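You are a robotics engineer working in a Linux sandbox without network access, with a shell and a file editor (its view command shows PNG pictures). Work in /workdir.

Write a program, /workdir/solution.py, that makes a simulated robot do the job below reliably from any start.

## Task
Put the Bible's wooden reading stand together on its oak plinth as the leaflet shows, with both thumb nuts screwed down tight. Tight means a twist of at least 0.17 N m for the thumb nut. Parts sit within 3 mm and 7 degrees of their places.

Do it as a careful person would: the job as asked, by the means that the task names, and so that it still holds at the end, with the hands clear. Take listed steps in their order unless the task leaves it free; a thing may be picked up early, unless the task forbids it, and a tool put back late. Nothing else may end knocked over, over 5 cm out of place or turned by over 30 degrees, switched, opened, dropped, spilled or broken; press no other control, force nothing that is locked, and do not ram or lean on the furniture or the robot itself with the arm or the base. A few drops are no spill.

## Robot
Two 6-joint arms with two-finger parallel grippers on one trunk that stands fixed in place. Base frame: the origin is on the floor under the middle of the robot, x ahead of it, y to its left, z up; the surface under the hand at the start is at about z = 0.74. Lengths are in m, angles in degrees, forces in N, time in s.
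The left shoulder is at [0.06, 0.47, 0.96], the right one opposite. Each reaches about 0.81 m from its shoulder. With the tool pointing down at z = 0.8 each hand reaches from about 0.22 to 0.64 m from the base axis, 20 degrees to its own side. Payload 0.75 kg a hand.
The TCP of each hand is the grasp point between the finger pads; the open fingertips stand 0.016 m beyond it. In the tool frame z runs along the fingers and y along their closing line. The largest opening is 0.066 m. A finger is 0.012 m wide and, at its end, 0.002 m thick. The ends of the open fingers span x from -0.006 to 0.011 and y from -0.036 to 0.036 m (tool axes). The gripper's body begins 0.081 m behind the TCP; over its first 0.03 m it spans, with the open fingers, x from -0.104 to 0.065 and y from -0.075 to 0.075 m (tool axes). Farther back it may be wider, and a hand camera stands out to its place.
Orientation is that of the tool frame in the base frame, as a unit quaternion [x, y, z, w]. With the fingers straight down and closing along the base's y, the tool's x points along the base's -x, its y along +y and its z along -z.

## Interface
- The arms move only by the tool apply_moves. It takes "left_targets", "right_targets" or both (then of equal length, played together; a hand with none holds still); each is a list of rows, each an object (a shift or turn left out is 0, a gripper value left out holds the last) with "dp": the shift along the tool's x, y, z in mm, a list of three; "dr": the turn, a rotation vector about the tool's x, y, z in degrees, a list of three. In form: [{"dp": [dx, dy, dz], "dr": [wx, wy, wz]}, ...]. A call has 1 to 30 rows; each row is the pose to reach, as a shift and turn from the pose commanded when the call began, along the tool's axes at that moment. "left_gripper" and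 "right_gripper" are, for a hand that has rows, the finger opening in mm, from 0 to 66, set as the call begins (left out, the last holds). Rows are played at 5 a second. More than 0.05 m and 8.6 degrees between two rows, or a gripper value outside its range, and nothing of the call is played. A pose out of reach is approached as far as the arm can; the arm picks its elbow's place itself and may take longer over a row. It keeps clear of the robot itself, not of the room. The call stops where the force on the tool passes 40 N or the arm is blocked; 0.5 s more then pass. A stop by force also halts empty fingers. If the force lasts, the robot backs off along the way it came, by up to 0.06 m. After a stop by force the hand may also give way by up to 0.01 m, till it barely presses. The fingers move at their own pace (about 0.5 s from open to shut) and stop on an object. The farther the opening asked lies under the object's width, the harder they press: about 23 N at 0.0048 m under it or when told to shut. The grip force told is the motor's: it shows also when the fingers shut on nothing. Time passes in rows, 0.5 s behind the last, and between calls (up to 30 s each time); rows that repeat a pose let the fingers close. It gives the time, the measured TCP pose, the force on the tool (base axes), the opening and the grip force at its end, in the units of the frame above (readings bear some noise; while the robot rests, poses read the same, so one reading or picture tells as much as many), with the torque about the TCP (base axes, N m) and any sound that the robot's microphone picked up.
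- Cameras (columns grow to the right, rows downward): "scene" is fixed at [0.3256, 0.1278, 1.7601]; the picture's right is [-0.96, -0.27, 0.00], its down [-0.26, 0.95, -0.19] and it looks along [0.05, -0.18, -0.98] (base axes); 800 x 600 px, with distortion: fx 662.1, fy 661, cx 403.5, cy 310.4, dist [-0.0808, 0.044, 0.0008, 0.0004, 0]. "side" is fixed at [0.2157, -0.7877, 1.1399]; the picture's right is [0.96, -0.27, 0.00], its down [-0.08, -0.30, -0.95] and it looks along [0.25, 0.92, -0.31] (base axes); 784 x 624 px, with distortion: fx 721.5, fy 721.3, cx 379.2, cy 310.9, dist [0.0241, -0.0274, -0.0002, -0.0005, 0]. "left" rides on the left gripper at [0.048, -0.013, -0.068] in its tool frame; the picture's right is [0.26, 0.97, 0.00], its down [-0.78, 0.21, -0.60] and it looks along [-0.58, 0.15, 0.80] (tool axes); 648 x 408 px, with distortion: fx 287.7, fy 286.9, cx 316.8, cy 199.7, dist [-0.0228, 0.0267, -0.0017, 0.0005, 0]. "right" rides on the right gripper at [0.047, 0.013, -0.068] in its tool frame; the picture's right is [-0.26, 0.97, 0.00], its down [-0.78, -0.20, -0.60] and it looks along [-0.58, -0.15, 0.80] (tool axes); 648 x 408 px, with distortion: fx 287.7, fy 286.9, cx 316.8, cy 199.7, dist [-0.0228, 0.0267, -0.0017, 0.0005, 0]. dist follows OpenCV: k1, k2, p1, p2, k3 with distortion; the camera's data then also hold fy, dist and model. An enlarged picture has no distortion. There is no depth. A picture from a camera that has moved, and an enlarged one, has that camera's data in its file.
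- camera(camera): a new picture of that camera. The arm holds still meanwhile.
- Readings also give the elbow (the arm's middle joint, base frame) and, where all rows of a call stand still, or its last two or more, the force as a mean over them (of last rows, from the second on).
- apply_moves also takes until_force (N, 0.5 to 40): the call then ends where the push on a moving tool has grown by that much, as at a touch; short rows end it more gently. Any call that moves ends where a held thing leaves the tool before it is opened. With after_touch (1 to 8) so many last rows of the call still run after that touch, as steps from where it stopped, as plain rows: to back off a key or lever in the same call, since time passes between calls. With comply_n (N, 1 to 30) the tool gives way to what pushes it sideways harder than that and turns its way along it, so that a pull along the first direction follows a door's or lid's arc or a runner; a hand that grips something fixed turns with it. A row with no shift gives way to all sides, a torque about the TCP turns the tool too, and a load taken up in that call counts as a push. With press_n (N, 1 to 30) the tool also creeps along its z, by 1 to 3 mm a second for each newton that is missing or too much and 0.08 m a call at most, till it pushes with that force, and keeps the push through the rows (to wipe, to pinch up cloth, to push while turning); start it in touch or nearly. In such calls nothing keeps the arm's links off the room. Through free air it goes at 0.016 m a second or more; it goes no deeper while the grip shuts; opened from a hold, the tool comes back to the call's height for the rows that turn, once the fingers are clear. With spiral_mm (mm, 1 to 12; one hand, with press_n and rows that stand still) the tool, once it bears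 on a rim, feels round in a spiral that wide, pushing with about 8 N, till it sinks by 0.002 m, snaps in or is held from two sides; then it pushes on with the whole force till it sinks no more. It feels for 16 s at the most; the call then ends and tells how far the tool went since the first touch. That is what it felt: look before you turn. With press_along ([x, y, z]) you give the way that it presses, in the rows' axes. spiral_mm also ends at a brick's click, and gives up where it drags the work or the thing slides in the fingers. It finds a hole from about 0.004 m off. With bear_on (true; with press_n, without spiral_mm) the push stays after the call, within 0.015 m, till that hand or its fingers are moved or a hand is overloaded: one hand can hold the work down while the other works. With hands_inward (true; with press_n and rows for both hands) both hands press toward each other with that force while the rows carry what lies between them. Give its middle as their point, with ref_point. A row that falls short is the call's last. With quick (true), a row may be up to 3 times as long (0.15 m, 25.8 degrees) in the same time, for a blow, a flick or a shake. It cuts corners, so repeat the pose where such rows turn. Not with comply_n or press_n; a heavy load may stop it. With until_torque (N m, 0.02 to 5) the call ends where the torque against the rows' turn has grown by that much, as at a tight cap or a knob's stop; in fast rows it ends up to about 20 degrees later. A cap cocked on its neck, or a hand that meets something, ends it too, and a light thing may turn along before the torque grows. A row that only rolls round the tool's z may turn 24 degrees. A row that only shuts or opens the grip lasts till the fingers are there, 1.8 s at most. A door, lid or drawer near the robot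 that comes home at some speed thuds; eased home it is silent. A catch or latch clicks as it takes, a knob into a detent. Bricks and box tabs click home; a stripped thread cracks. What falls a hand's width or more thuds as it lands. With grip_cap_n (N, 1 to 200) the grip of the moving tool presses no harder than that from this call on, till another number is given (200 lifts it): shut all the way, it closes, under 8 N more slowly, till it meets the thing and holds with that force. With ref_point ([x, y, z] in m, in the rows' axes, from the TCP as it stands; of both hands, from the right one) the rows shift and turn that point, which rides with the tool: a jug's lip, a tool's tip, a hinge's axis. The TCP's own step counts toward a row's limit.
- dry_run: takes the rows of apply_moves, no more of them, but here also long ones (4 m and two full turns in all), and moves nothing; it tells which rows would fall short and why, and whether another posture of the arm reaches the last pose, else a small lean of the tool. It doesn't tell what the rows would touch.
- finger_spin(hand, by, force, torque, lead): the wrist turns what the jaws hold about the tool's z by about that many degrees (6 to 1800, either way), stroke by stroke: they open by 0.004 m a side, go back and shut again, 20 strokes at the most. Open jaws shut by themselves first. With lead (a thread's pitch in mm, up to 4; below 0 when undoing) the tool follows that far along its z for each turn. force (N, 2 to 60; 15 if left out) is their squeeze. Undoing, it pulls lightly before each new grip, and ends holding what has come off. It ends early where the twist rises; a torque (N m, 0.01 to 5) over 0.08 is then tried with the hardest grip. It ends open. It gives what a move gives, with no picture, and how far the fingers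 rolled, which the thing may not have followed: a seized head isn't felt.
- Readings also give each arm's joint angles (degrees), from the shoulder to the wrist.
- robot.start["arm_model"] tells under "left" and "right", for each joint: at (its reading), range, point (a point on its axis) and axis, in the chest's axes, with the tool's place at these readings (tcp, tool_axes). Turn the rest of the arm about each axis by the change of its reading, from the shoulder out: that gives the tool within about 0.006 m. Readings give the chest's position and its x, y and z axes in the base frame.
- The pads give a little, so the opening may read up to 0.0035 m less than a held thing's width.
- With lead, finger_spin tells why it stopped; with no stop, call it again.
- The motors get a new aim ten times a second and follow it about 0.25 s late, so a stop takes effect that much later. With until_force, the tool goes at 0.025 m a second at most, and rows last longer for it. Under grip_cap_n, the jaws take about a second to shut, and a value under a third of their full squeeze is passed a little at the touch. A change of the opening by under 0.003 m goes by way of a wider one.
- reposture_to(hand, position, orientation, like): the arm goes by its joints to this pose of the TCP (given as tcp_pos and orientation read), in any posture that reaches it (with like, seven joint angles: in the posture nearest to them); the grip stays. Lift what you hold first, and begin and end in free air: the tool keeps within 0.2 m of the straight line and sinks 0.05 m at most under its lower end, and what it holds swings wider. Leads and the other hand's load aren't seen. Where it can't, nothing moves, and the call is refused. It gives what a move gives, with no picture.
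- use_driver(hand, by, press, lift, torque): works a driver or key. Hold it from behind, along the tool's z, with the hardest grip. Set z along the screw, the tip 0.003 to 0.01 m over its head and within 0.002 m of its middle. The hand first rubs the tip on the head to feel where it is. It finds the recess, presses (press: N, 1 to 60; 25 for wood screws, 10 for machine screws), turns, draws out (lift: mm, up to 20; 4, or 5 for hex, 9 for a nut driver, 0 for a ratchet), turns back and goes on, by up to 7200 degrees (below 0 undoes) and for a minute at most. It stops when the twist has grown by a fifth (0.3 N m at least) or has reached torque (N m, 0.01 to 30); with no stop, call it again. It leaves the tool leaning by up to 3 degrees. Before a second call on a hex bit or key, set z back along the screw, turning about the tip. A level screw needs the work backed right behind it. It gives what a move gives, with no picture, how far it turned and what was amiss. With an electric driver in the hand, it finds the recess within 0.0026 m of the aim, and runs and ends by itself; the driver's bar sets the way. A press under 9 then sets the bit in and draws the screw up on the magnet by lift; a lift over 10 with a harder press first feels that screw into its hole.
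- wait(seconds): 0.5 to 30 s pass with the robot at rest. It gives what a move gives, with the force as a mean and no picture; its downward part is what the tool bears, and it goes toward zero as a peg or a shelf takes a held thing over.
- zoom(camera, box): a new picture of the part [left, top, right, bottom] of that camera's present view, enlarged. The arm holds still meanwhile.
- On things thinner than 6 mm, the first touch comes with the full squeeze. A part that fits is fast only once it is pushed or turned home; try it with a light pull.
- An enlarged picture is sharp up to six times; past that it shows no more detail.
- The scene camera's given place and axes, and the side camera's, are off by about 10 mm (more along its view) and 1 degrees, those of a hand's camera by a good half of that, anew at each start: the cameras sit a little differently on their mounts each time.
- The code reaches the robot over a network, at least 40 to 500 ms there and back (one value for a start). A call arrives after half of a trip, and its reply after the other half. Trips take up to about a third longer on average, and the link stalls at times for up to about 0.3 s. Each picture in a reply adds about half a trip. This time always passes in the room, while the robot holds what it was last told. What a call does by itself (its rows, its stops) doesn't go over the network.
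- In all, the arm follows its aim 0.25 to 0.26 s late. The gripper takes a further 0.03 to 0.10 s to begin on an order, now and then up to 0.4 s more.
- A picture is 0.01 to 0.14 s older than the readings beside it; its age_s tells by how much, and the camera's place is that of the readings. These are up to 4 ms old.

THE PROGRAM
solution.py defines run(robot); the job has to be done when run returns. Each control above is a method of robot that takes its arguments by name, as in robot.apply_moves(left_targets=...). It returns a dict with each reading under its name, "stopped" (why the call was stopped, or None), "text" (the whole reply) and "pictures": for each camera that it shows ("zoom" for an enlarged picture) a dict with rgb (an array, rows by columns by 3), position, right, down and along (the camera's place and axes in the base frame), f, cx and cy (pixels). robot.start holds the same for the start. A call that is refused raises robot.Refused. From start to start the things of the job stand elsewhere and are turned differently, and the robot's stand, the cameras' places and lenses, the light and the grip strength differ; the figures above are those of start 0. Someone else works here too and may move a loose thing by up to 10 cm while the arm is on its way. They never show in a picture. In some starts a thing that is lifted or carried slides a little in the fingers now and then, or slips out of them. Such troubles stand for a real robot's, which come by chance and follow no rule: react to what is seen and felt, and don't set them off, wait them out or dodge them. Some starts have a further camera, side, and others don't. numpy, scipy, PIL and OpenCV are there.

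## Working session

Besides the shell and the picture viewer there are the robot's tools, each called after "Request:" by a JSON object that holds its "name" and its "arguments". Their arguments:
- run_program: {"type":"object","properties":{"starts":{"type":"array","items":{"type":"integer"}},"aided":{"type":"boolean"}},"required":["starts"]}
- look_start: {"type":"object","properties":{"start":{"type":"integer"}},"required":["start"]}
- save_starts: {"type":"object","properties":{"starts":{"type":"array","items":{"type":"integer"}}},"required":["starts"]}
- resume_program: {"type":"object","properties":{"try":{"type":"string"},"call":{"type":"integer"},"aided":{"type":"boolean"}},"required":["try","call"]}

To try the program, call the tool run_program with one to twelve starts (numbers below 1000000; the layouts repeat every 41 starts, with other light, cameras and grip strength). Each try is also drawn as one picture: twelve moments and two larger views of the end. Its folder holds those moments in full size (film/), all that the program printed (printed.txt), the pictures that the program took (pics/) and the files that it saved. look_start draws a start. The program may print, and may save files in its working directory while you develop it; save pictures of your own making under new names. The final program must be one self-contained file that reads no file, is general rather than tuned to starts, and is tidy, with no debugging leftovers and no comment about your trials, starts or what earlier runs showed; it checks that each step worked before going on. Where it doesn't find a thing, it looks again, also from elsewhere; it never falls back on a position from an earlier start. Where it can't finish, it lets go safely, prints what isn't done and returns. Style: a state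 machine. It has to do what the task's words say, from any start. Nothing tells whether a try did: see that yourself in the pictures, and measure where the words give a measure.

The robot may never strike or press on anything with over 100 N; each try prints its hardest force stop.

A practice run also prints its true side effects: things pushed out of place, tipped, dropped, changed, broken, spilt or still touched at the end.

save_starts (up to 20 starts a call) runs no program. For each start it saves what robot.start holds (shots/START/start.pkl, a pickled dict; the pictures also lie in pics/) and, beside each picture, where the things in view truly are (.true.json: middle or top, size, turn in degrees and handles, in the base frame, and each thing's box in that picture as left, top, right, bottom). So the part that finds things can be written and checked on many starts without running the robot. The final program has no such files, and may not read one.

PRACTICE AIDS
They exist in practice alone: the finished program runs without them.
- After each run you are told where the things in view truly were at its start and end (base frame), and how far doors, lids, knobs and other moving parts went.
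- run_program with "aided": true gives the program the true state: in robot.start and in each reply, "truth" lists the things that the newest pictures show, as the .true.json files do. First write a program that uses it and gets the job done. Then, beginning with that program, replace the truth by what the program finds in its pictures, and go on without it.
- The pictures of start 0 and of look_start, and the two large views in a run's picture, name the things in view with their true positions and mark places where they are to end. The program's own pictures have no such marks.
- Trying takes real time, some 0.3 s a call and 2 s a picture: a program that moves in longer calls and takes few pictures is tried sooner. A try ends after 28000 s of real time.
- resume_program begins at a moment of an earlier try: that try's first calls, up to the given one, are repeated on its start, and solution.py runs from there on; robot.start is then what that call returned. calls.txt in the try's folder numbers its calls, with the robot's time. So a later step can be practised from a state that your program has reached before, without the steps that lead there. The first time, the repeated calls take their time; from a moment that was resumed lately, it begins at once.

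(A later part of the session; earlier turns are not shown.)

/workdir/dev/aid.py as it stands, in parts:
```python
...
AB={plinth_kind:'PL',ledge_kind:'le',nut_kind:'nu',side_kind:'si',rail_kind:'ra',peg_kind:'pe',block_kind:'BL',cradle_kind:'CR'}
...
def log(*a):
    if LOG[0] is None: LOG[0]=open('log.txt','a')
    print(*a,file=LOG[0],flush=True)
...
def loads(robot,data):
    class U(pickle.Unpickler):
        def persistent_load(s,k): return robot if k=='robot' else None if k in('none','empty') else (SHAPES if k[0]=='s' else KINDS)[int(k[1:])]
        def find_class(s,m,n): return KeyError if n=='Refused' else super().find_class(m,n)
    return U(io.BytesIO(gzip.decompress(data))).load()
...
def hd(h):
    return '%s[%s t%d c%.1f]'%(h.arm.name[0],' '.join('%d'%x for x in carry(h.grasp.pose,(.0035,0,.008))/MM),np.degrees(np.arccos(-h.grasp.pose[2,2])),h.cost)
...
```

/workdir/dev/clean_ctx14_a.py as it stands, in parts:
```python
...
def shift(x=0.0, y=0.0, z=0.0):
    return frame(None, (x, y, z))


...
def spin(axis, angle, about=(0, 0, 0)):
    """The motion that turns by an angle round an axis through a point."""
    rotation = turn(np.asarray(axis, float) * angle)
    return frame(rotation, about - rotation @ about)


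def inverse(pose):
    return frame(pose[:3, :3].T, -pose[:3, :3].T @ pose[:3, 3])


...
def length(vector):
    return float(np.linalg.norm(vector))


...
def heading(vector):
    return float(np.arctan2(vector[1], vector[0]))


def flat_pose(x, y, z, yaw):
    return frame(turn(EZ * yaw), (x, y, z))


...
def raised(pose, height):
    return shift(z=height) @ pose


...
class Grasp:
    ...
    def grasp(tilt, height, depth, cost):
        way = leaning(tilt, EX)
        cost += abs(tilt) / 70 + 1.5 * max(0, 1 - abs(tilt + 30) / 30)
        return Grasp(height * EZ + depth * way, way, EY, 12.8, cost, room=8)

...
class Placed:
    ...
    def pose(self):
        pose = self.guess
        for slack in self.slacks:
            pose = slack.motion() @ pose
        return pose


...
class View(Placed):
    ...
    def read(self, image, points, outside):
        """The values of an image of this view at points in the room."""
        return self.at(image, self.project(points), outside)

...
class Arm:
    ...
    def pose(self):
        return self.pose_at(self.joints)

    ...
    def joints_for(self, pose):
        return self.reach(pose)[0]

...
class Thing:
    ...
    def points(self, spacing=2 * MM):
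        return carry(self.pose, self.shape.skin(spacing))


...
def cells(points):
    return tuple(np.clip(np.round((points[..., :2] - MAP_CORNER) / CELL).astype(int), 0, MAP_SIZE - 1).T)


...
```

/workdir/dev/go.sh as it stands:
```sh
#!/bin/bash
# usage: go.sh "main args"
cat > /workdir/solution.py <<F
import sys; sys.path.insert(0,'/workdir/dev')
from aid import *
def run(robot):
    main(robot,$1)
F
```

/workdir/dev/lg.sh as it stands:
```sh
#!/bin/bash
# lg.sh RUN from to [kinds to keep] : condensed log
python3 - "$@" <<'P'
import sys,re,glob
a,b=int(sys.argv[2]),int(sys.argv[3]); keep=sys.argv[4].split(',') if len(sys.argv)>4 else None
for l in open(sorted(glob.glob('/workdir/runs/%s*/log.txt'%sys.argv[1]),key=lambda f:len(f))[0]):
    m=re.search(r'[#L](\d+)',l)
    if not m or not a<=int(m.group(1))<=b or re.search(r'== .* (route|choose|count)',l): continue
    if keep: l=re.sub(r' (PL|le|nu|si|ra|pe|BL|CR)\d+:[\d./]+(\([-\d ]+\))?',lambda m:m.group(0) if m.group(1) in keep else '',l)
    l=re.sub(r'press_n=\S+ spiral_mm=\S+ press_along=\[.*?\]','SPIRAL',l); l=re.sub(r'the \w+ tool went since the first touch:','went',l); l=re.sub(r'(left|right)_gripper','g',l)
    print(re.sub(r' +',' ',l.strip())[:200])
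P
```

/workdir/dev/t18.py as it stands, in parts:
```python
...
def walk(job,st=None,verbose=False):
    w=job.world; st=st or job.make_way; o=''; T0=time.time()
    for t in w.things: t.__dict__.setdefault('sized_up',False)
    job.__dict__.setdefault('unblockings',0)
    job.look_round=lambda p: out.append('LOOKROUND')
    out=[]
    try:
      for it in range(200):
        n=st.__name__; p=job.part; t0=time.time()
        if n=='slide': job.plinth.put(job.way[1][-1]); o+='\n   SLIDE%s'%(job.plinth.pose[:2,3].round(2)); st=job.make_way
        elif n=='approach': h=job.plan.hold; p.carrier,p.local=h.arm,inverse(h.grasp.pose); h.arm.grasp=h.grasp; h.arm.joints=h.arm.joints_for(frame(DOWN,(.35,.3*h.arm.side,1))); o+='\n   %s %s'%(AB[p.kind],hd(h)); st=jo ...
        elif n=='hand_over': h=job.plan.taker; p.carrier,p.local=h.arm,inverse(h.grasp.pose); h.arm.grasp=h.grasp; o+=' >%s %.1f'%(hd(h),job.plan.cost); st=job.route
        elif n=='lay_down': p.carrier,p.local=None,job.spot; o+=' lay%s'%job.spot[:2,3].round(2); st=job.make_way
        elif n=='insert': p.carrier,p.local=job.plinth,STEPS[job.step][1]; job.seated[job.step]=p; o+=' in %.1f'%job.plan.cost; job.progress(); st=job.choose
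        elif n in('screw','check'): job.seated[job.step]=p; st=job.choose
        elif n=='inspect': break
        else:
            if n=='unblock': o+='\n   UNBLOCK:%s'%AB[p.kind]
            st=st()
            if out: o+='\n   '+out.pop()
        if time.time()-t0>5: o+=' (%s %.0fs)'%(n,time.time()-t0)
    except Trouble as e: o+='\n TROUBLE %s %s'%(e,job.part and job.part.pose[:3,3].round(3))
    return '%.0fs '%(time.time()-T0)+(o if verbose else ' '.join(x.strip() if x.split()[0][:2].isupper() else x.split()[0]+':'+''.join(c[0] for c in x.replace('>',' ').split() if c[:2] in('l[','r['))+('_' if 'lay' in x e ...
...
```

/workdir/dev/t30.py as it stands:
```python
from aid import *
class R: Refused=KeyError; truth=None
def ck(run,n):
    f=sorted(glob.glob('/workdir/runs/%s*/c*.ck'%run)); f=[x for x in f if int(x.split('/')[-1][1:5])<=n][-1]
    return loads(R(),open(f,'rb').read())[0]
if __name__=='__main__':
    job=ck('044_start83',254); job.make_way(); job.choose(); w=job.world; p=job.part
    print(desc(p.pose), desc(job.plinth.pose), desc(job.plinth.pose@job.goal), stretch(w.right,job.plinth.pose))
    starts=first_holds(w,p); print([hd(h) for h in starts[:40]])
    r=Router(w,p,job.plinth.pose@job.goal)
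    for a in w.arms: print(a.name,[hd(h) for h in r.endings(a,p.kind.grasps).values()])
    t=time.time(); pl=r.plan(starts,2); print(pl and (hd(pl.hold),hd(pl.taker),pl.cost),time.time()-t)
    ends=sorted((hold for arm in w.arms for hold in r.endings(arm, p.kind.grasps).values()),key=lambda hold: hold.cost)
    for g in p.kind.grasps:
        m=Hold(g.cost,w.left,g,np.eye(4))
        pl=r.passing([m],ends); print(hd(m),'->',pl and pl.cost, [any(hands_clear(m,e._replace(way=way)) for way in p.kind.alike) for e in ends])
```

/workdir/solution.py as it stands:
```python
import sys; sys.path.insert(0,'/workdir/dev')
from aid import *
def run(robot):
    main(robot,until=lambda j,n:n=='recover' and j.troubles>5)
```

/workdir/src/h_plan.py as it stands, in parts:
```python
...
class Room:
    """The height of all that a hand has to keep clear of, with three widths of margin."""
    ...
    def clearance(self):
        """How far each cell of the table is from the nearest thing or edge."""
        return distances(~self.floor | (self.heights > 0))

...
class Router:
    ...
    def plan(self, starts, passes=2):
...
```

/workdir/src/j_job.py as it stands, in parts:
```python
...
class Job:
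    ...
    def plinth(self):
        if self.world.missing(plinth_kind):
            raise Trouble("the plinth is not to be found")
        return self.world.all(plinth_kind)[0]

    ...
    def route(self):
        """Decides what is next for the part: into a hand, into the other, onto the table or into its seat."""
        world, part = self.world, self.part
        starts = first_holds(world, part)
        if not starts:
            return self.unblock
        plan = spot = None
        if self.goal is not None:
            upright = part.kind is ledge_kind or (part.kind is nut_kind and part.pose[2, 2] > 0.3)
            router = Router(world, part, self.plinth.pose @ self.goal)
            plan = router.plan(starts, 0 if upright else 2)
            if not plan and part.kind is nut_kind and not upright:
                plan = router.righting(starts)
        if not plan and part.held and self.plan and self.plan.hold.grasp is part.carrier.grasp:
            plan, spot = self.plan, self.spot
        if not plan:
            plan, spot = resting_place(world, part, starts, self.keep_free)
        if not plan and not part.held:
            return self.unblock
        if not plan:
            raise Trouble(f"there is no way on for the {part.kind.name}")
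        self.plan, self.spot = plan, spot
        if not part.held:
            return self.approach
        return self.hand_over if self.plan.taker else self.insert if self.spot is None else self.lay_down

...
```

```bash
cd /workdir/dev; cat > t32.py <<'E'
"""planner fuzz: t32.py mode seed count [kinds]"""
from t30 import *
def setarm(arm,tool):
    arm.joints=arm.joints_for(tool)
    for _ in range(3):
        arm.joints=arm.joints_for(tool)
def walk(job,st):
    w=job.world; o=[]; job.look_round=lambda p: (o.append('LOOKROUND'),[])[1]; T0=time.time()
    try:
      for it in range(45):
        n=st.__name__; p=job.part
        if n=='slide': job.plinth.put(job.way[1][-1]); job.way=None; o.append('SLIDE'); st=job.make_way
        elif n=='approach':
            h=job.plan.hold; setarm(h.arm,raised(p.pose@h.way@h.grasp.pose,.03)); p.carrier,p.local=h.arm,inverse(h.grasp.pose); h.arm.grasp=h.grasp; o.append(AB[p.kind]+' '+hd(h)); st=job.route
        elif n=='hand_over':
            h=job.plan.taker; p.carrier.grasp=None; setarm(p.carrier,p.carrier.rest); setarm(h.arm,job.plan.pose@h.way@h.grasp.pose); p.carrier,p.local=h.arm,inverse(h.grasp.pose); h.arm.grasp=h.grasp; o.append('>'+hd(h)); st=job.route
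        elif n=='lay_down':
            p.carrier.grasp=None; p.carrier,p.local=None,job.spot; o.append('lay%s%s'%(job.spot[:2,3].round(2),'' if any(r[2,:3]@job.spot[2,:3]>.99 for r in p.kind.rests) else 'ASIS')); st=job.make_way
        elif n=='insert': return True,' '.join(o)+' %.0fs'%(time.time()-T0)
        elif n in('screw','check'): job.seated[job.step]=p; st=job.choose
        elif n=='inspect': return True,'inspect'
        else:
            if n=='unblock': o.append('UNBLOCK')
            st=st()
    except Trouble as e: return False,' '.join(o)+' TROUBLE %s'%e
    return False,' '.join(o[:8])+' LOOP'
def cks(state): return sorted(f for r in('043','044') for f in glob.glob('/workdir/runs/%s*/c*_%s.ck'%(r,state)) if 'start83' not in f or int(f.split('/')[-1][1:5])<245)
def case(mode,seed,kinds):
    rng=np.random.default_rng(seed); F=cks('insert')+(cks('hand_over') if mode=='hand' else [])
    while True:
        f=F[rng.integers(len(F))]; job=loads(R(),open(f,'rb').read())[0]; w=job.world; p=job.part
        if AB[p.kind] in kinds and job.goal is not None and p.held: break
    job.troubles=1; job.plan=None; arm=p.carrier
    if mode=='hand':
        a,dx,dz=rng.uniform(-18,18),rng.uniform(-5,5),rng.uniform(-4,4)
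        p.local=shift(dx*MM,0,dz*MM)@spin(EY,a*DEG,PADS)@p.local
        d='%.0fdeg %.0f %.0f'%(a,dx,dz)
    else:
        p.carrier=None; arm.grasp=None
        for a in w.arms: setarm(a,a.rest)
        room=Room(w,without=[p]); cl=room.clearance(); rests=p.kind.rests[:2]
        while True:
            k=rng.integers(len(rests)); pose=flat_pose(rng.uniform(.25,.58),rng.uniform(-.4,.3),TABLE,rng.uniform(0,6.28))@rests[k]; p.local=pose
            if cl[cells(p.points())].min()>1*MM and min(length(a.shoulder[:2]-pose[:2,3]) for a in w.arms)<.64: break
        p.freedom=ON_TABLE; d='rest%d %s yaw%.0f clear%.0f'%(k,pose[:2,3].round(3),heading(pose[:3,2 if p.kind is peg_kind else 0])/DEG,cl[cells(p.points())].min()/MM)
    return job,'%s %s %s'%(f.split('runs/')[1][:17],AB[p.kind],d)
if __name__=='__main__':
    mode,s0,n=sys.argv[1],int(sys.argv[2]),int(sys.argv[3]); kinds=sys.argv[4].split(',') if len(sys.argv)>4 else AB.values()
    for seed in range(s0,s0+n):
        job,d=case(mode,seed,kinds); ok,o=walk(job,job.make_way)
        print(seed,'ok ' if ok else 'BAD',d,'|',o,flush=True)
E
(timeout 560 ./py t32.py table 0 70 > /tmp/f1.txt 2>&1 &); timeout 560 ./py t32.py hand 0 90 > /tmp/f2.txt 2>&1; sleep 5; wc -l /tmp/f1.txt /tmp/f2.txt; grep -h "BAD\|ASIS\|Error" /tmp/f1.txt /tmp/f2.txt | cut -c1-260
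```

```text
   48 /tmp/f1.txt
   90 /tmp/f2.txt
  138 total
12 BAD 044_start77/c0306 nu rest0 [ 0.562 -0.267] yaw65 clear2 | UNBLOCK LOOKROUND UNBLOCK TROUBLE no hand can get at the thumb nut
41 BAD 044_start77/c0823 pe rest0 [ 0.49  -0.286] yaw-62 clear13 | UNBLOCK LOOKROUND UNBLOCK TROUBLE no hand can get at the page peg
19 ok  044_start82/c0600 pe 15deg -2 -4 | lay[ 0.34 -0.06]ASIS pe r[0 0 24 t0 c0.1] 6s
72 ok  044_start80/c0652 pe -18deg -3 -3 | lay[ 0.32 -0.03]ASIS pe r[0 0 24 t0 c0.1] 4s
75 ok  043_start62/c0662 pe -12deg 2 1 | lay[ 0.37 -0.08]ASIS pe r[0 0 24 t0 c0.0] 4s
```

```bash
cd /workdir/dev; cut -c1-200 /tmp/f1.txt; echo; awk '{print $4,$5,$9,$10,$11,$12,$13,$14,$NF}' /tmp/f2.txt | grep -v " [0-9]s [0-9]s$" | cut -c1-120 | head -40
```

```text
0 ok  044_start80/c0671 pe rest0 [ 0.31  -0.374] yaw6 clear19 | pe r[4 0 21 t90 c3.0] >l[-2 0 53 t58 c5.4] >r[-1 0 23 t52 c2.0] 7s
1 ok  043_start75/c0243 nu rest0 [ 0.431 -0.381] yaw-89 clear67 | nu r[-3 0 12 t0 c0.0] 0s
2 ok  044_start80/c0562 ra rest0 [0.544 0.143] yaw114 clear3 | ra l[30 0 2 t0 c2.2] >r[0 0 -1 t0 c0.6] 1s
3 ok  044_start80/c0352 si rest1 [ 0.387 -0.049] yaw-95 clear50 | si l[0 -10 66 t59 c2.5] >r[0 22 74 t11 c1.5] 1s
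4 ok  044_start78/c0621 pe rest0 [0.393 0.269] yaw29 clear23 | pe l[-5 0 29 t90 c4.0] >r[-1 0 24 t35 c1.2] 1s
5 ok  044_start78/c0096 le rest0 [ 0.522 -0.062] yaw140 clear27 | le l[-27 0 11 t29 c5.2] lay[ 0.39 -0.04] le r[-3 0 13 t0 c0.0] 0s
6 ok  043_start74/c0595 ra rest0 [0.393 0.039] yaw44 clear24 | ra r[-2 0 3 t14 c1.3] 1s
7 ok  044_start84/c0167 nu rest0 [ 0.538 -0.396] yaw-65 clear38 | nu r[-3 0 12 t0 c0.0] 0s
8 ok  044_start78/c0569 pe rest0 [ 0.569 -0.149] yaw-76 clear55 | pe l[-3 0 23 t58 c3.0] 2s
9 ok  043_start74/c0368 si rest1 [ 0.355 -0.037] yaw-80 clear20 | si l[0 -10 66 t59 c3.1] >r[0 22 74 t11 c1.5] 0s
10 ok  044_start79/c0771 pe rest0 [ 0.5   -0.094] yaw-16 clear38 | pe l[-1 0 23 t52 c1.2] >r[2 0 53 t58 c4.3] 2s
11 ok  043_start70/c0188 nu rest0 [0.415 0.021] yaw10 clear8 | nu r[-3 0 12 t0 c2.4] 0s
12 BAD 044_start77/c0306 nu rest0 [ 0.562 -0.267] yaw65 clear2 | UNBLOCK LOOKROUND UNBLOCK TROUBLE no hand can get at the thumb nut
13 ok  044_start82/c0480 ra rest0 [ 0.395 -0.399] yaw151 clear10 | ra r[0 0 2 t0 c1.3] 1s
14 ok  043_start70/c0443 si rest1 [ 0.494 -0.052] yaw24 clear13 | si r[5 32 89 t50 c7.2] 0s
15 ok  044_start83/c0144 nu rest1 [0.401 0.283] yaw-79 clear7 | nu l[-3 0 12 t0 c0.0] lay[ 0.34 -0.03] nu r[-3 0 12 t0 c0.0] 1s
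16 ok  044_start76/c0154 le rest0 [0.474 0.007] yaw28 clear19 | le r[-1 0 14 t14 c2.8] 0s
17 ok  044_start79/c0254 nu rest1 [ 0.303 -0.01 ] yaw132 clear4 | nu l[0 0 5 t180 c1.0] >r[-3 0 12 t0 c0.1] 0s
18 ok  044_start82/c0427 ra rest0 [ 0.451 -0.015] yaw140 clear27 | ra l[-2 0 3 t14 c1.3] >r[-30 0 -1 t0 c1.9] 2s
19 ok  044_start76/c0679 pe rest0 [ 0.529 -0.219] yaw22 clear47 | pe l[-1 0 23 t48 c1.0] 1s
20 ok  044_start82/c0427 ra rest0 [ 0.553 -0.342] yaw52 clear16 | ra l[0 0 -1 t0 c0.0] >r[-30 0 -1 t0 c1.9] 3s
21 ok  043_start72/c0546 ra rest0 [0.485 0.006] yaw145 clear61 | ra l[0 0 -1 t0 c0.0] >r[-30 0 -1 t0 c1.9] 1s
22 ok  044_start79/c0694 ra rest0 [ 0.446 -0.064] yaw169 clear55 | ra r[0 0 2 t0 c1.5] 1s
23 ok  043_start62/c0484 ra rest0 [ 0.578 -0.184] yaw-78 clear27 | ra r[2 0 0 t14 c1.6] 1s
24 ok  043_start73/c0691 pe rest0 [0.413 0.003] yaw-178 clear78 | pe l[4 0 22 t75 c2.1] >r[0 0 54 t0 c2.7] 3s
25 ok  043_start75/c0568 ra rest0 [ 0.51  -0.315] yaw81 clear15 | ra r[3 0 3 t29 c3.6] 0s
26 ok  044_start82/c0095 le rest0 [ 0.531 -0.047] yaw155 clear27 | le l[-27 0 11 t29 c4.5] lay[ 0.39 -0.01] le r[-3 0 13 t0 c0.0] 0s
27 ok  043_start62/c0146 le rest0 [ 0.353 -0.352] yaw-80 clear5 | le r[-5 0 12 t14 c1.1] 0s
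28 ok  044_start78/c0096 le rest0 [ 0.448 -0.041] yaw139 clear2 | le r[-3 0 13 t0 c0.0] 0s
29 ok  044_start83/c0242 nu rest0 [ 0.417 -0.037] yaw95 clear42 | nu r[-3 0 12 t0 c0.0] 0s
30 ok  043_start68/c0554 ra rest0 [ 0.387 -0.09 ] yaw63 clear16 | ra r[0 0 2 t0 c0.5] 1s
31 ok  044_start76/c0344 nu rest1 [ 0.573 -0.188] yaw-148 clear71 | nu r[0 0 5 t180 c2.2] >l[-3 0 12 t0 c0.0] lay[ 0.32 -0.03] nu r[-3 0 12 t0 c0.0] 1s
32 ok  044_start82/c0315 si rest0 [ 0.594 -0.156] yaw107 clear21 | si l[0 -10 66 t59 c2.3] >r[0 22 74 t11 c1.8] 1s
33 ok  044_start82/c0315 si rest1 [0.32  0.021] yaw87 clear8 | si l[0 -10 66 t59 c2.3] >r[0 22 74 t11 c1.8] 1s
34 ok  043_start68/c0120 le rest0 [ 0.579 -0.137] yaw169 clear15 | le r[-5 0 12 t14 c1.4] 0s
35 ok  043_start68/c0522 ra rest0 [0.401 0.255] yaw-19 clear8 | ra r[2 0 3 t14 c3.6] 1s
36 ok  043_start73/c0691 pe rest0 [ 0.504 -0.036] yaw-167 clear21 | pe l[-1 0 23 t48 c1.0] 1s
37 ok  043_start70/c0476 ra rest0 [ 0.503 -0.016] yaw6 clear53 | ra l[0 0 -1 t0 c0.0] >r[-30 0 -1 t0 c1.9] 2s
38 ok  043_start71/c0770 pe rest0 [ 0.443 -0.096] yaw174 clear77 | pe r[4 0 54 t58 c5.1] 1s
39 ok  044_start84/c0549 ra rest0 [0.502 0.062] yaw76 clear6 | ra l[2 0 3 t14 c1.5] >r[-30 0 -1 t0 c1.9] 1s
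40 ok  044_start76/c0517 si rest0 [ 0.586 -0.118] yaw122 clear25 | si l[-5 32 89 t50 c6.9] >r[0 -10 66 t48 c2.4] 0s
41 BAD 044_start77/c0823 pe rest0 [ 0.49  -0.286] yaw-62 clear13 | UNBLOCK LOOKROUND UNBLOCK TROUBLE no hand can get at the page peg
42 ok  043_start68/c0433 si rest1 [ 0.514 -0.053] yaw138 clear14 | si r[5 -34 25 t90 c6.6] >l[0 22 74 t108 c3.0] >r[0 -10 66 t0 c1.5] 2s
43 ok  043_start75/c0568 ra rest0 [ 0.432 -0.365] yaw162 clear11 | ra r[-2 0 3 t14 c2.8] 0s
44 ok  044_start78/c0096 le rest0 [ 0.551 -0.167] yaw-75 clear4 | le r[-23 0 13 t0 c1.3] 0s
45 ok  044_start83/c0094 le rest0 [ 0.504 -0.09 ] yaw-29 clear27 | le r[-3 0 13 t0 c0.1] 0s
46 ok  043_start75/c0514 ra rest0 [ 0.506 -0.042] yaw-91 clear32 | ra l[0 0 -1 t0 c0.0] >r[-30 0 -1 t0 c1.9] 1s
47 ok  043_start68/c0469 ra rest0 [ 0.499 -0.074] yaw37 clear15 | ra r[0 0 2 t0 c2.6] 1s
48 ok  043_start70/c0148 le rest0 [ 0.571 -0.228] yaw-99 clear13 | le r[-3 0 13 t0 c0.0] 0s
49 ok  043_start62/c0521 ra rest0 [0.406 0.279] yaw78 clear11 | ra l[32 0 5 t14 c5.5] >r[0 0 -1 t0 c0.6] 2s
50 ok  044_start79/c0771 pe rest0 [ 0.497 -0.012] yaw-10 clear53 | pe l[-1 0 23 t52 c1.2] >r[2 0 53 t58 c4.3] 3s
51 ok  043_start73/c0691 pe rest0 [ 0.5   -0.221] yaw-70 clear4 | pe l[-1 0 23 t48 c1.0] 1s

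nu 16deg lay[ 0.4 -0.44] nu r[-3 0 1s
si -6deg 0s      0s
pe -8deg >l[-2 0 53 t58 c6.3] >r[1 3s
si -0deg 0s      0s
nu 16deg lay[ 0.39 -0.43] nu r[-3 0 1s
ra -5deg 0s      0s
pe -2deg 0s      0s
pe 15deg lay[ 0.34 -0.06]ASIS pe r[0 0 6s
nu 4deg 0s      0s
pe 5deg 0s      0s
le -3deg 0s      0s
pe -18deg 0s      0s
le -7deg 0s      0s
ra -3deg 0s      0s
pe -16deg 0s      0s
ra 13deg 0s      0s
ra -1deg 0s      0s
le -4deg 0s      0s
pe 6deg 0s      0s
pe -9deg >l[-2 0 53 t58 c5.8] >r[-1 3s
nu 7deg 0s      0s
nu -2deg 0s      0s
pe -16deg 0s      0s
si -9deg lay[ 0.39 -0.06] si r[0 44 1s
pe -15deg 0s      0s
si 9deg 0s      0s
nu 3deg 0s      0s
le 3deg 0s      0s
le -7deg 0s      0s
si 1deg 0s      0s
ra -17deg 0s      0s
ra -1deg 0s      0s
nu 14deg lay[ 0.32 -0.04] nu r[-3 0 0s
nu -17deg lay[ 0.34 -0.04] nu r[-3 0 0s
pe 10deg 0s      0s
ra 9deg 0s      0s
ra 18deg 0s      0s
nu 1deg 0s      0s
nu 1deg 0s      0s
ra 13deg 0s      0s
```

```bash
cd /workdir/dev; python3 - <<'E'
import glob,re,collections
C=collections.Counter()
for f in sorted(glob.glob('/workdir/runs/04[0-4]*/log.txt')):
    L=[l for l in open(f) if l.startswith(('==','!!')) or 'SINK' in l]
    for a,b in zip(L,L[1:]):
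        if 'SINK' in a:
            p=a.split(); k=p[2]; ok=p[3]
            nxt='retry' if 'SINK' in b else 'trouble' if b.startswith('!!') else 'done'
            C[k,ok,nxt]+=1
            if ok=='True' and nxt!='done': print(f.split('/')[3],a.strip(),'|',b.strip()[:70])
for k in sorted(C): print(k,C[k])
E
./go.sh "resume=('044_start83',248),state='search',until=lambda j,n:n=='recover' and j.troubles>3 or j.step==3"; ls ../runs/044_start83/c024*
```

```text
041_start61 SINK #622 pe True [-0.1 -0.4 14.4] [-1.4 -0.1 -0.4] | !! #626 TROUBLE the page peg has slid in the fingers
042_start62 SINK #946 ra True [-0.   0.4 23.3] [-0.9  0.2 -0.9] | SINK #956 ra False [-0.5 -0.1 22.9] [ 1.1 -0.   9. ]
042_start64 SINK #378 si True [ 0.5  0.4 14.5] [-3.7  3.7 -1. ] | !! #383 TROUBLE the notched side has slid in the fingers
042_start67 SINK #397 si True [-1.9 -1.  12.5] [ 4.3 -0.3 -1.4] | !! #402 TROUBLE the notched side has slid in the fingers
043_start71 SINK #445 si True [-0.7  0.7 13.3] [0.3 0.5 3.9] | SINK #458 si True [ 0.  -0.4 15.7] [0.9 1.2 3.7]
043_start71 SINK #513 ra True [ 1.4  0.8 22.3] [ 1.7  0.6 -2.1] | !! #515 TROUBLE the round rail has slid in the fingers
043_start71 SINK #676 pe True [-0.4  0.4 14.2] [ 6.1 -3.8  3.1] | !! #678 TROUBLE the page peg has slid in the fingers
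043_start71 SINK #785 pe True [-0.2  0.2 14. ] [ 3.1  4.7 -5.2] | SINK #799 pe True [ 0.3 -0.1 13.5] [4.6 1.  3.6]
043_start71 SINK #799 pe True [ 0.3 -0.1 13.5] [4.6 1.  3.6] | !! #805 TROUBLE the right camera does not show the page peg where it s
043_start73 SINK #274 nu True [0.7 0.2 7. ] [ 2.9  4.  -1.1] | !! #277 TROUBLE the thumb nut has slid in the fingers
043_start75 SINK #670 pe True [ 0.3  0.5 16. ] [0.1 4.2 4.6] | !! #672 TROUBLE the page peg has slid in the fingers
043_start75 SINK #726 pe True [1.1 2.2 9.3] [-4.6 -3.5  0.3] | !! #728 TROUBLE the page peg has slid in the fingers
044_start77 SINK #541 ra True [-0.1 -0.4 23.5] [0.8 2.  0.8] | !! #547 TROUBLE the right camera does not show the round rail where it
044_start77 SINK #758 pe True [-1.1  0.6 14.1] [0.5 3.6 1.4] | !! #760 TROUBLE the page peg has slid in the fingers
044_start79 SINK #393 si True [ 0.3  0.1 15. ] [-5.3  2.7  3.3] | SINK #408 si True [-1.9  0.9 12.8] [-6.9  1.5  2.4]
044_start79 SINK #408 si True [-1.9  0.9 12.8] [-6.9  1.5  2.4] | !! #410 TROUBLE the notched side has slid in the fingers
044_start79 SINK #431 si True [ 0.5 -0.2 14.9] [-2.2  2.1  3.9] | !! #433 TROUBLE the notched side has slid in the fingers
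044_start79 SINK #512 si True [ 0.3  0.1 13.4] [-5.9  2.4  4.1] | SINK #525 si True [ 0.5 -0.5 14.6] [-8.6  1.7  1.4]
044_start79 SINK #525 si True [ 0.5 -0.5 14.6] [-8.6  1.7  1.4] | !! #527 TROUBLE the notched side has slid in the fingers
('le', 'False', 'retry') 21
('le', 'False', 'trouble') 3
('le', 'True', 'done') 32
('nu', 'False', 'retry') 3
('nu', 'True', 'done') 45
('nu', 'True', 'trouble') 1
('pe', 'False', 'retry') 6
('pe', 'False', 'trouble') 1
('pe', 'True', 'done') 47
('pe', 'True', 'retry') 1
('pe', 'True', 'trouble') 6
('ra', 'False', 'retry') 8
('ra', 'False', 'trouble') 1
('ra', 'True', 'done') 76
('ra', 'True', 'retry') 1
('ra', 'True', 'trouble') 2
('si', 'False', 'retry') 1
('si', 'True', 'done') 57
('si', 'True', 'retry') 3
('si', 'True', 'trouble') 5
../runs/044_start83/c0242_insert.ck
../runs/044_start83/c0244_recover.ck
../runs/044_start83/c0248_trace.ck
```

Request:
{"name": "resume_program", "arguments": {"try": "044_start83", "call": 248, "aided": true}}

```text
start 83: the program ran to its end; ended at 678 s after 143 calls; force stops 0; side effects: none; picture: runs/045_start83/film.png
truly, at the start (base frame, m): oak plinth middle [0.576, -0.176, 0.762], turned -97.0 degrees; notched side middle [0.565, 0.13, 0.816], turned -90.0 degrees; page peg middle [0.536, 0.195, 0.775], turned -90.0 degrees; notched side middle [0.565, 0.07, 0.816], turned -90.0 degrees; page peg middle [0.592, 0.195, 0.775], turned -90.0 degrees; round rail middle [0.363, 0.112, 0.76], turned -84.0 degrees; round rail middle [0.411, 0.118, 0.76], turned -84.0 degrees; round rail middle [0.458, 0.123, 0.76], turned -84.0 degrees; ledge bar middle [0.408, -0.178, 0.747], turned -86.0 degrees; thumb nut middle [0.301, 0.089, 0.747], turned -1.0 degrees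; thumb nut middle [0.324, -0.094, 0.747], turned 148.0 degrees; rail cradle middle [0.411, 0.118, 0.75], turned -84.0 degrees; bronze altar middle [0.353, 0.309, 0.758], turned -97.0 degrees; wash basin middle [0.427, 0.309, 0.757], turned -90.0 degrees; basin rest middle [0.427, 0.309, 0.747], turned -90.0 degrees; pillar middle [0.504, 0.309, 0.786], turned -90.0 degrees
truly, at the end (base frame, m): oak plinth middle [0.431, -0.282, 0.762], turned -98.0 degrees; notched side middle [0.565, 0.13, 0.816], turned -90.0 degrees; page peg middle [0.536, 0.195, 0.775], turned -90.0 degrees; notched side middle [0.565, 0.07, 0.816], turned -90.0 degrees; page peg middle [0.592, 0.195, 0.775], turned -90.0 degrees; round rail middle [0.363, 0.112, 0.76], turned -84.0 degrees; round rail middle [0.411, 0.118, 0.76], turned -84.0 degrees; round rail middle [0.458, 0.123, 0.76], turned -84.0 degrees; ledge bar middle [0.374, -0.273, 0.766], turned 82.0 degrees; thumb nut middle [0.359, -0.375, 0.78], turned -177.0 degrees; thumb nut middle [0.388, -0.173, 0.78], turned 51.0 degrees; tin lid middle [0.615, -0.44, 0.749], turned 90.0 degrees; bread table middle [0.39, 0.51, 0.758], turned -94.0 degrees; flask cap middle [0.615, -0.515, 0.748], turned 90.0 degrees; lampstand middle [0.39, 0.44, 0.767], turned -84.0 degrees; basin foot middle [0.39, 0.375, 0.754], turned -90.0 degrees
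The thumb nut is tight at 0.32 N m.
HALT == #391 678s/237s route si
```

```bash
cd /workdir/dev; ./lg.sh 045_start83 248 330 nu | grep -v "^#" | cut -c1-170; grep -h "SINK" ../runs/04[0-4]*/log.txt | grep " le " | head -60 | awk '{$1="";print}' | cut -c1-60 | column -c 200
```

```text
== #248 419s/0s search nu
L250 S ok 1.5s nu53:0.91/0.9(17 3 1)
L251 S ok 2.1s
L252 S ok 2.3s
== #254 419s/15s make_way nu
== #254 419s/15s approach nu r[0 0 5 t180 c1.0]
L256 r ok 1.4s nu61:0.84/1.0(16 3 1)
L257 r ok 1.6s nu61:0.82/1.0(16 3 1)
== #257 434s/22s pick nu
L259 r ok 1.0s nu66:0.80/1.0(17 3 1)
L265 r ok 1.1s nu46:0.66/1.0(16 3 -0) HOLD p[-3.2 0.1 -3.2] r[-0.21 -0.87 0.01]
== #265 446s/29s hand_over nu l[-3 0 12 t0 c0.0] at p[398.5 -8.7 930. ] r[ 0.48 -127.18 -126.94]
L268 r ok 1.8s nu46:0.55/1.0(16 4 1) HOLD p[-3. 0. -3.7] r[-0.54 -0.52 0.01]
L270 l ok 1.0s nu10:0.82/0.9(15 5 2)
L272 l ok 0.8s nu11:0.86/0.9(16 5 2)
L283 l ok 0.9s nu34:0.79/1.0(15 5 -1) HOLD p[ 2.6 -0.2 21.1] r[ 0.1 179.66 -0.58]
== #283 481s/55s lay_down nu
L287 l ok 1.3s nu37:0.70/1.0(15 4 1) HOLD p[ 2.6 -0.2 21.2] r[ 0.1 179.81 -0.72]
L295 l ok 1.4s nu61:0.86/1.0(15 4 0)
== #295 504s/73s make_way nu
== #295 504s/74s approach nu r[-3 0 12 t0 c0.0]
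L298 r ok 1.2s nu58:0.86/1.0(15 4 0)
L299 r ok 2.0s nu58:0.85/1.0(15 4 0)
== #299 516s/83s pick nu
L301 r ok 1.3s nu62:0.86/1.0(15 4 0)
L307 r ok 1.1s nu37:0.79/1.0(15 4 0) HOLD p[-0.6 0.2 21.3] r[ 0.07 -179.29 -0.49]
== #307 529s/90s insert nu
L311 r ok 1.2s nu36:0.77/1.0(20 4 -0) HOLD p[-0.5 -0. 21.1] r[ 0.02 -179.39 -1.18]
L313 r ok 1.0s nu37:0.78/1.0(20 4 -1) HOLD p[-0.4 -0.1 21. ] r[ 0.01 -179.34 -1.8 ]
SINK #321 nu True [-0.1 0.7 5.9] [ 1.7 -0.4 -1.5]
== #324 551s/107s screw nu
L326 r ok 1.1s nu63:0.83/0.8(20 5 0)bash: column: command not found
```

```bash
cd /workdir/runs; ls 044_start77/pics | grep "^0*75[0-9]" | head; python3 - <<'E'
import cv2,glob,numpy as np
C=[('044_start77',759),('044_start79',394),('044_start79',409),('044_start79',432),('042_start64',379),('042_start67',398),('043_start75',671),('041_start61',623),('043_start71',677)]
ims=[]
for r,n in C:
    f=[x for k in range(0,4) for x in glob.glob('%s/pics/*%d_right.png'%(r,n+k))+glob.glob('%s/pics/*%d_left.png'%(r,n+k))]
    print(r,n,f[:1])
    im=cv2.imread(f[0]) if f else np.zeros((408,648,3),np.uint8); cv2.putText(im,'%s %d'%(r,n),(5,20),0,.6,(0,255,255),2); ims.append(im)
cv2.imwrite('/tmp/m.png',np.vstack([np.hstack(ims[i:i+3]) for i in (0,3,6)]))
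E
```

```text
752_left.json
752_left.png
756_left.json
756_left.png
758_left.json
758_left.png
044_start77 759 []
044_start79 394 ['044_start79/pics/396_left.png']
044_start79 409 ['044_start79/pics/409_right.png']
044_start79 432 []
042_start64 379 ['042_start64/pics/380_left.png']
042_start67 398 []
043_start75 671 []
041_start61 623 []
043_start71 677 []
```

```bash
cd /workdir/runs; ls 044_start77/pics | wc -l; ls 044_start77/pics | grep png | tail -30 | tr '\n' ' '; echo; sed -n '755,762p' 044_start77/calls.txt | cut -c1-150; grep -c . 044_start77/calls.txt;  grep -n "camera" 044_start77/calls.txt | tail -32 | cut -c1-60
```

```text
504
834_right.png 835_scene.png 836_zoom.png 837_zoom.png 838_zoom.png 840_right.png 841_scene.png 842_zoom.png 843_zoom.png 844_zoom.png 846_right.png 847_scene.png 848_zoom.png 849_zoom.png 850_zoom.png 852_right.png 854_left.png 856_left.png 866_left.png 868_left.png 870_right.png 872_right.png 883_right.png 886_right.png 888_right.png 898_right.png 902_right.png 903_zoom.png 905_scene.png 906_zoom.png 
755 1248.3 s apply_moves
756 1249.9 s apply_moves
757 1251.0 s apply_moves
758 1256.0 s apply_moves
759 1256.3 s camera
760 1258.0 s apply_moves
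761 1259.3 s apply_moves
762 1260.5 s apply_moves
846
719:719 1188.1 s camera
725:725 1195.7 s camera
728:728 1203.7 s camera
730:730 1209.7 s camera
732:732 1213.1 s camera
743:743 1231.6 s camera
746:746 1237.3 s camera
748:748 1239.3 s camera
759:759 1256.3 s camera
763:763 1260.7 s camera
764:764 1261.1 s camera
769:769 1273.3 s camera
770:770 1274.1 s camera
775:775 1285.5 s camera
776:776 1286.4 s camera
781:781 1295.8 s camera
782:782 1296.5 s camera
787:787 1309.0 s camera
788:788 1309.7 s camera
793:793 1322.1 s camera
795:795 1328.1 s camera
797:797 1331.3 s camera
807:807 1348.7 s camera
809:809 1351.8 s camera
811:811 1357.7 s camera
813:813 1361.3 s camera
823:823 1379.3 s camera
826:826 1385.1 s camera
828:828 1387.2 s camera
838:838 1399.9 s camera
842:842 1404.9 s camera
845:845 1411.9 s camera
```

```bash
cd /workdir/runs; cat 044_start77/pics/852_right.json | head -c 600; echo; cat > ../dev/pic.py <<'E'
import cv2,glob,numpy as np,sys
def pic(run,n):
    d=glob.glob('/workdir/runs/%s*'%run)[0]
    calls=[int(l.split()[0]) for l in open(d+'/calls.txt') if l.split()[-1] in('camera','zoom')]
    F=sorted((f for f in glob.glob(d+'/pics/*.png') if not f.split('/')[-1].startswith('000')),key=lambda f:int(f.split('/')[-1].split('_')[0]))
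    k=next(i for i,c in enumerate(calls) if c>=n)
    return F[k],len(F),len(calls),calls[k]
if __name__=='__main__':
    ims=[]
    for a in sys.argv[1:]:
        r,n=a.split(':'); f=pic(r,int(n)); print(a,f); im=cv2.resize(cv2.imread(f[0]),(648,408)); cv2.putText(im,a,(5,20),0,.6,(0,255,255),2); ims.append(im)
    ims+=[np.zeros_like(ims[0])]*(-len(ims)%3)
    cv2.imwrite('/tmp/m.png',np.vstack([np.hstack(ims[i:i+3]) for i in range(0,len(ims),3)]))
E
python3 ../dev/pic.py 044_start77:759 044_start79:394 044_start79:409 044_start79:432 042_start64:379 042_start67:398 043_start75:671 041_start61:623 043_start71:677
```

```text
{"position": [0.4427, -0.0402, 1.0489], "right": [0.9308, -0.1856, -0.3149], "down": [-0.3055, -0.8681, -0.3913], "along": [-0.2007, 0.4604, -0.8647], "f": 287.7, "cx": 316.8, "cy": 199.7, "fy": 286.9, "dist": [-0.0228, 0.0267, -0.0017, 0.0005, 0], "model": "radial", "age_s": 0.049}
044_start77:759 ('/workdir/runs/044_start77/pics/818_right.png', 248, 248, 759)
044_start79:394 ('/workdir/runs/044_start79/pics/441_right.png', 240, 240, 394)
044_start79:409 ('/workdir/runs/044_start79/pics/456_right.png', 240, 240, 409)
044_start79:432 ('/workdir/runs/044_start79/pics/480_right.png', 240, 240, 432)
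042_start64:379 ('/workdir/runs/042_start64/pics/424_right.png', 219, 219, 379)
042_start67:398 ('/workdir/runs/042_start67/pics/444_right.png', 192, 192, 398)
043_start75:671 ('/workdir/runs/043_start75/pics/731_right.png', 239, 239, 671)
041_start61:623 ('/workdir/runs/041_start61/pics/676_right.png', 367, 367, 623)
043_start71:677 ('/workdir/runs/043_start71/pics/733_right.png', 249, 249, 677)
```

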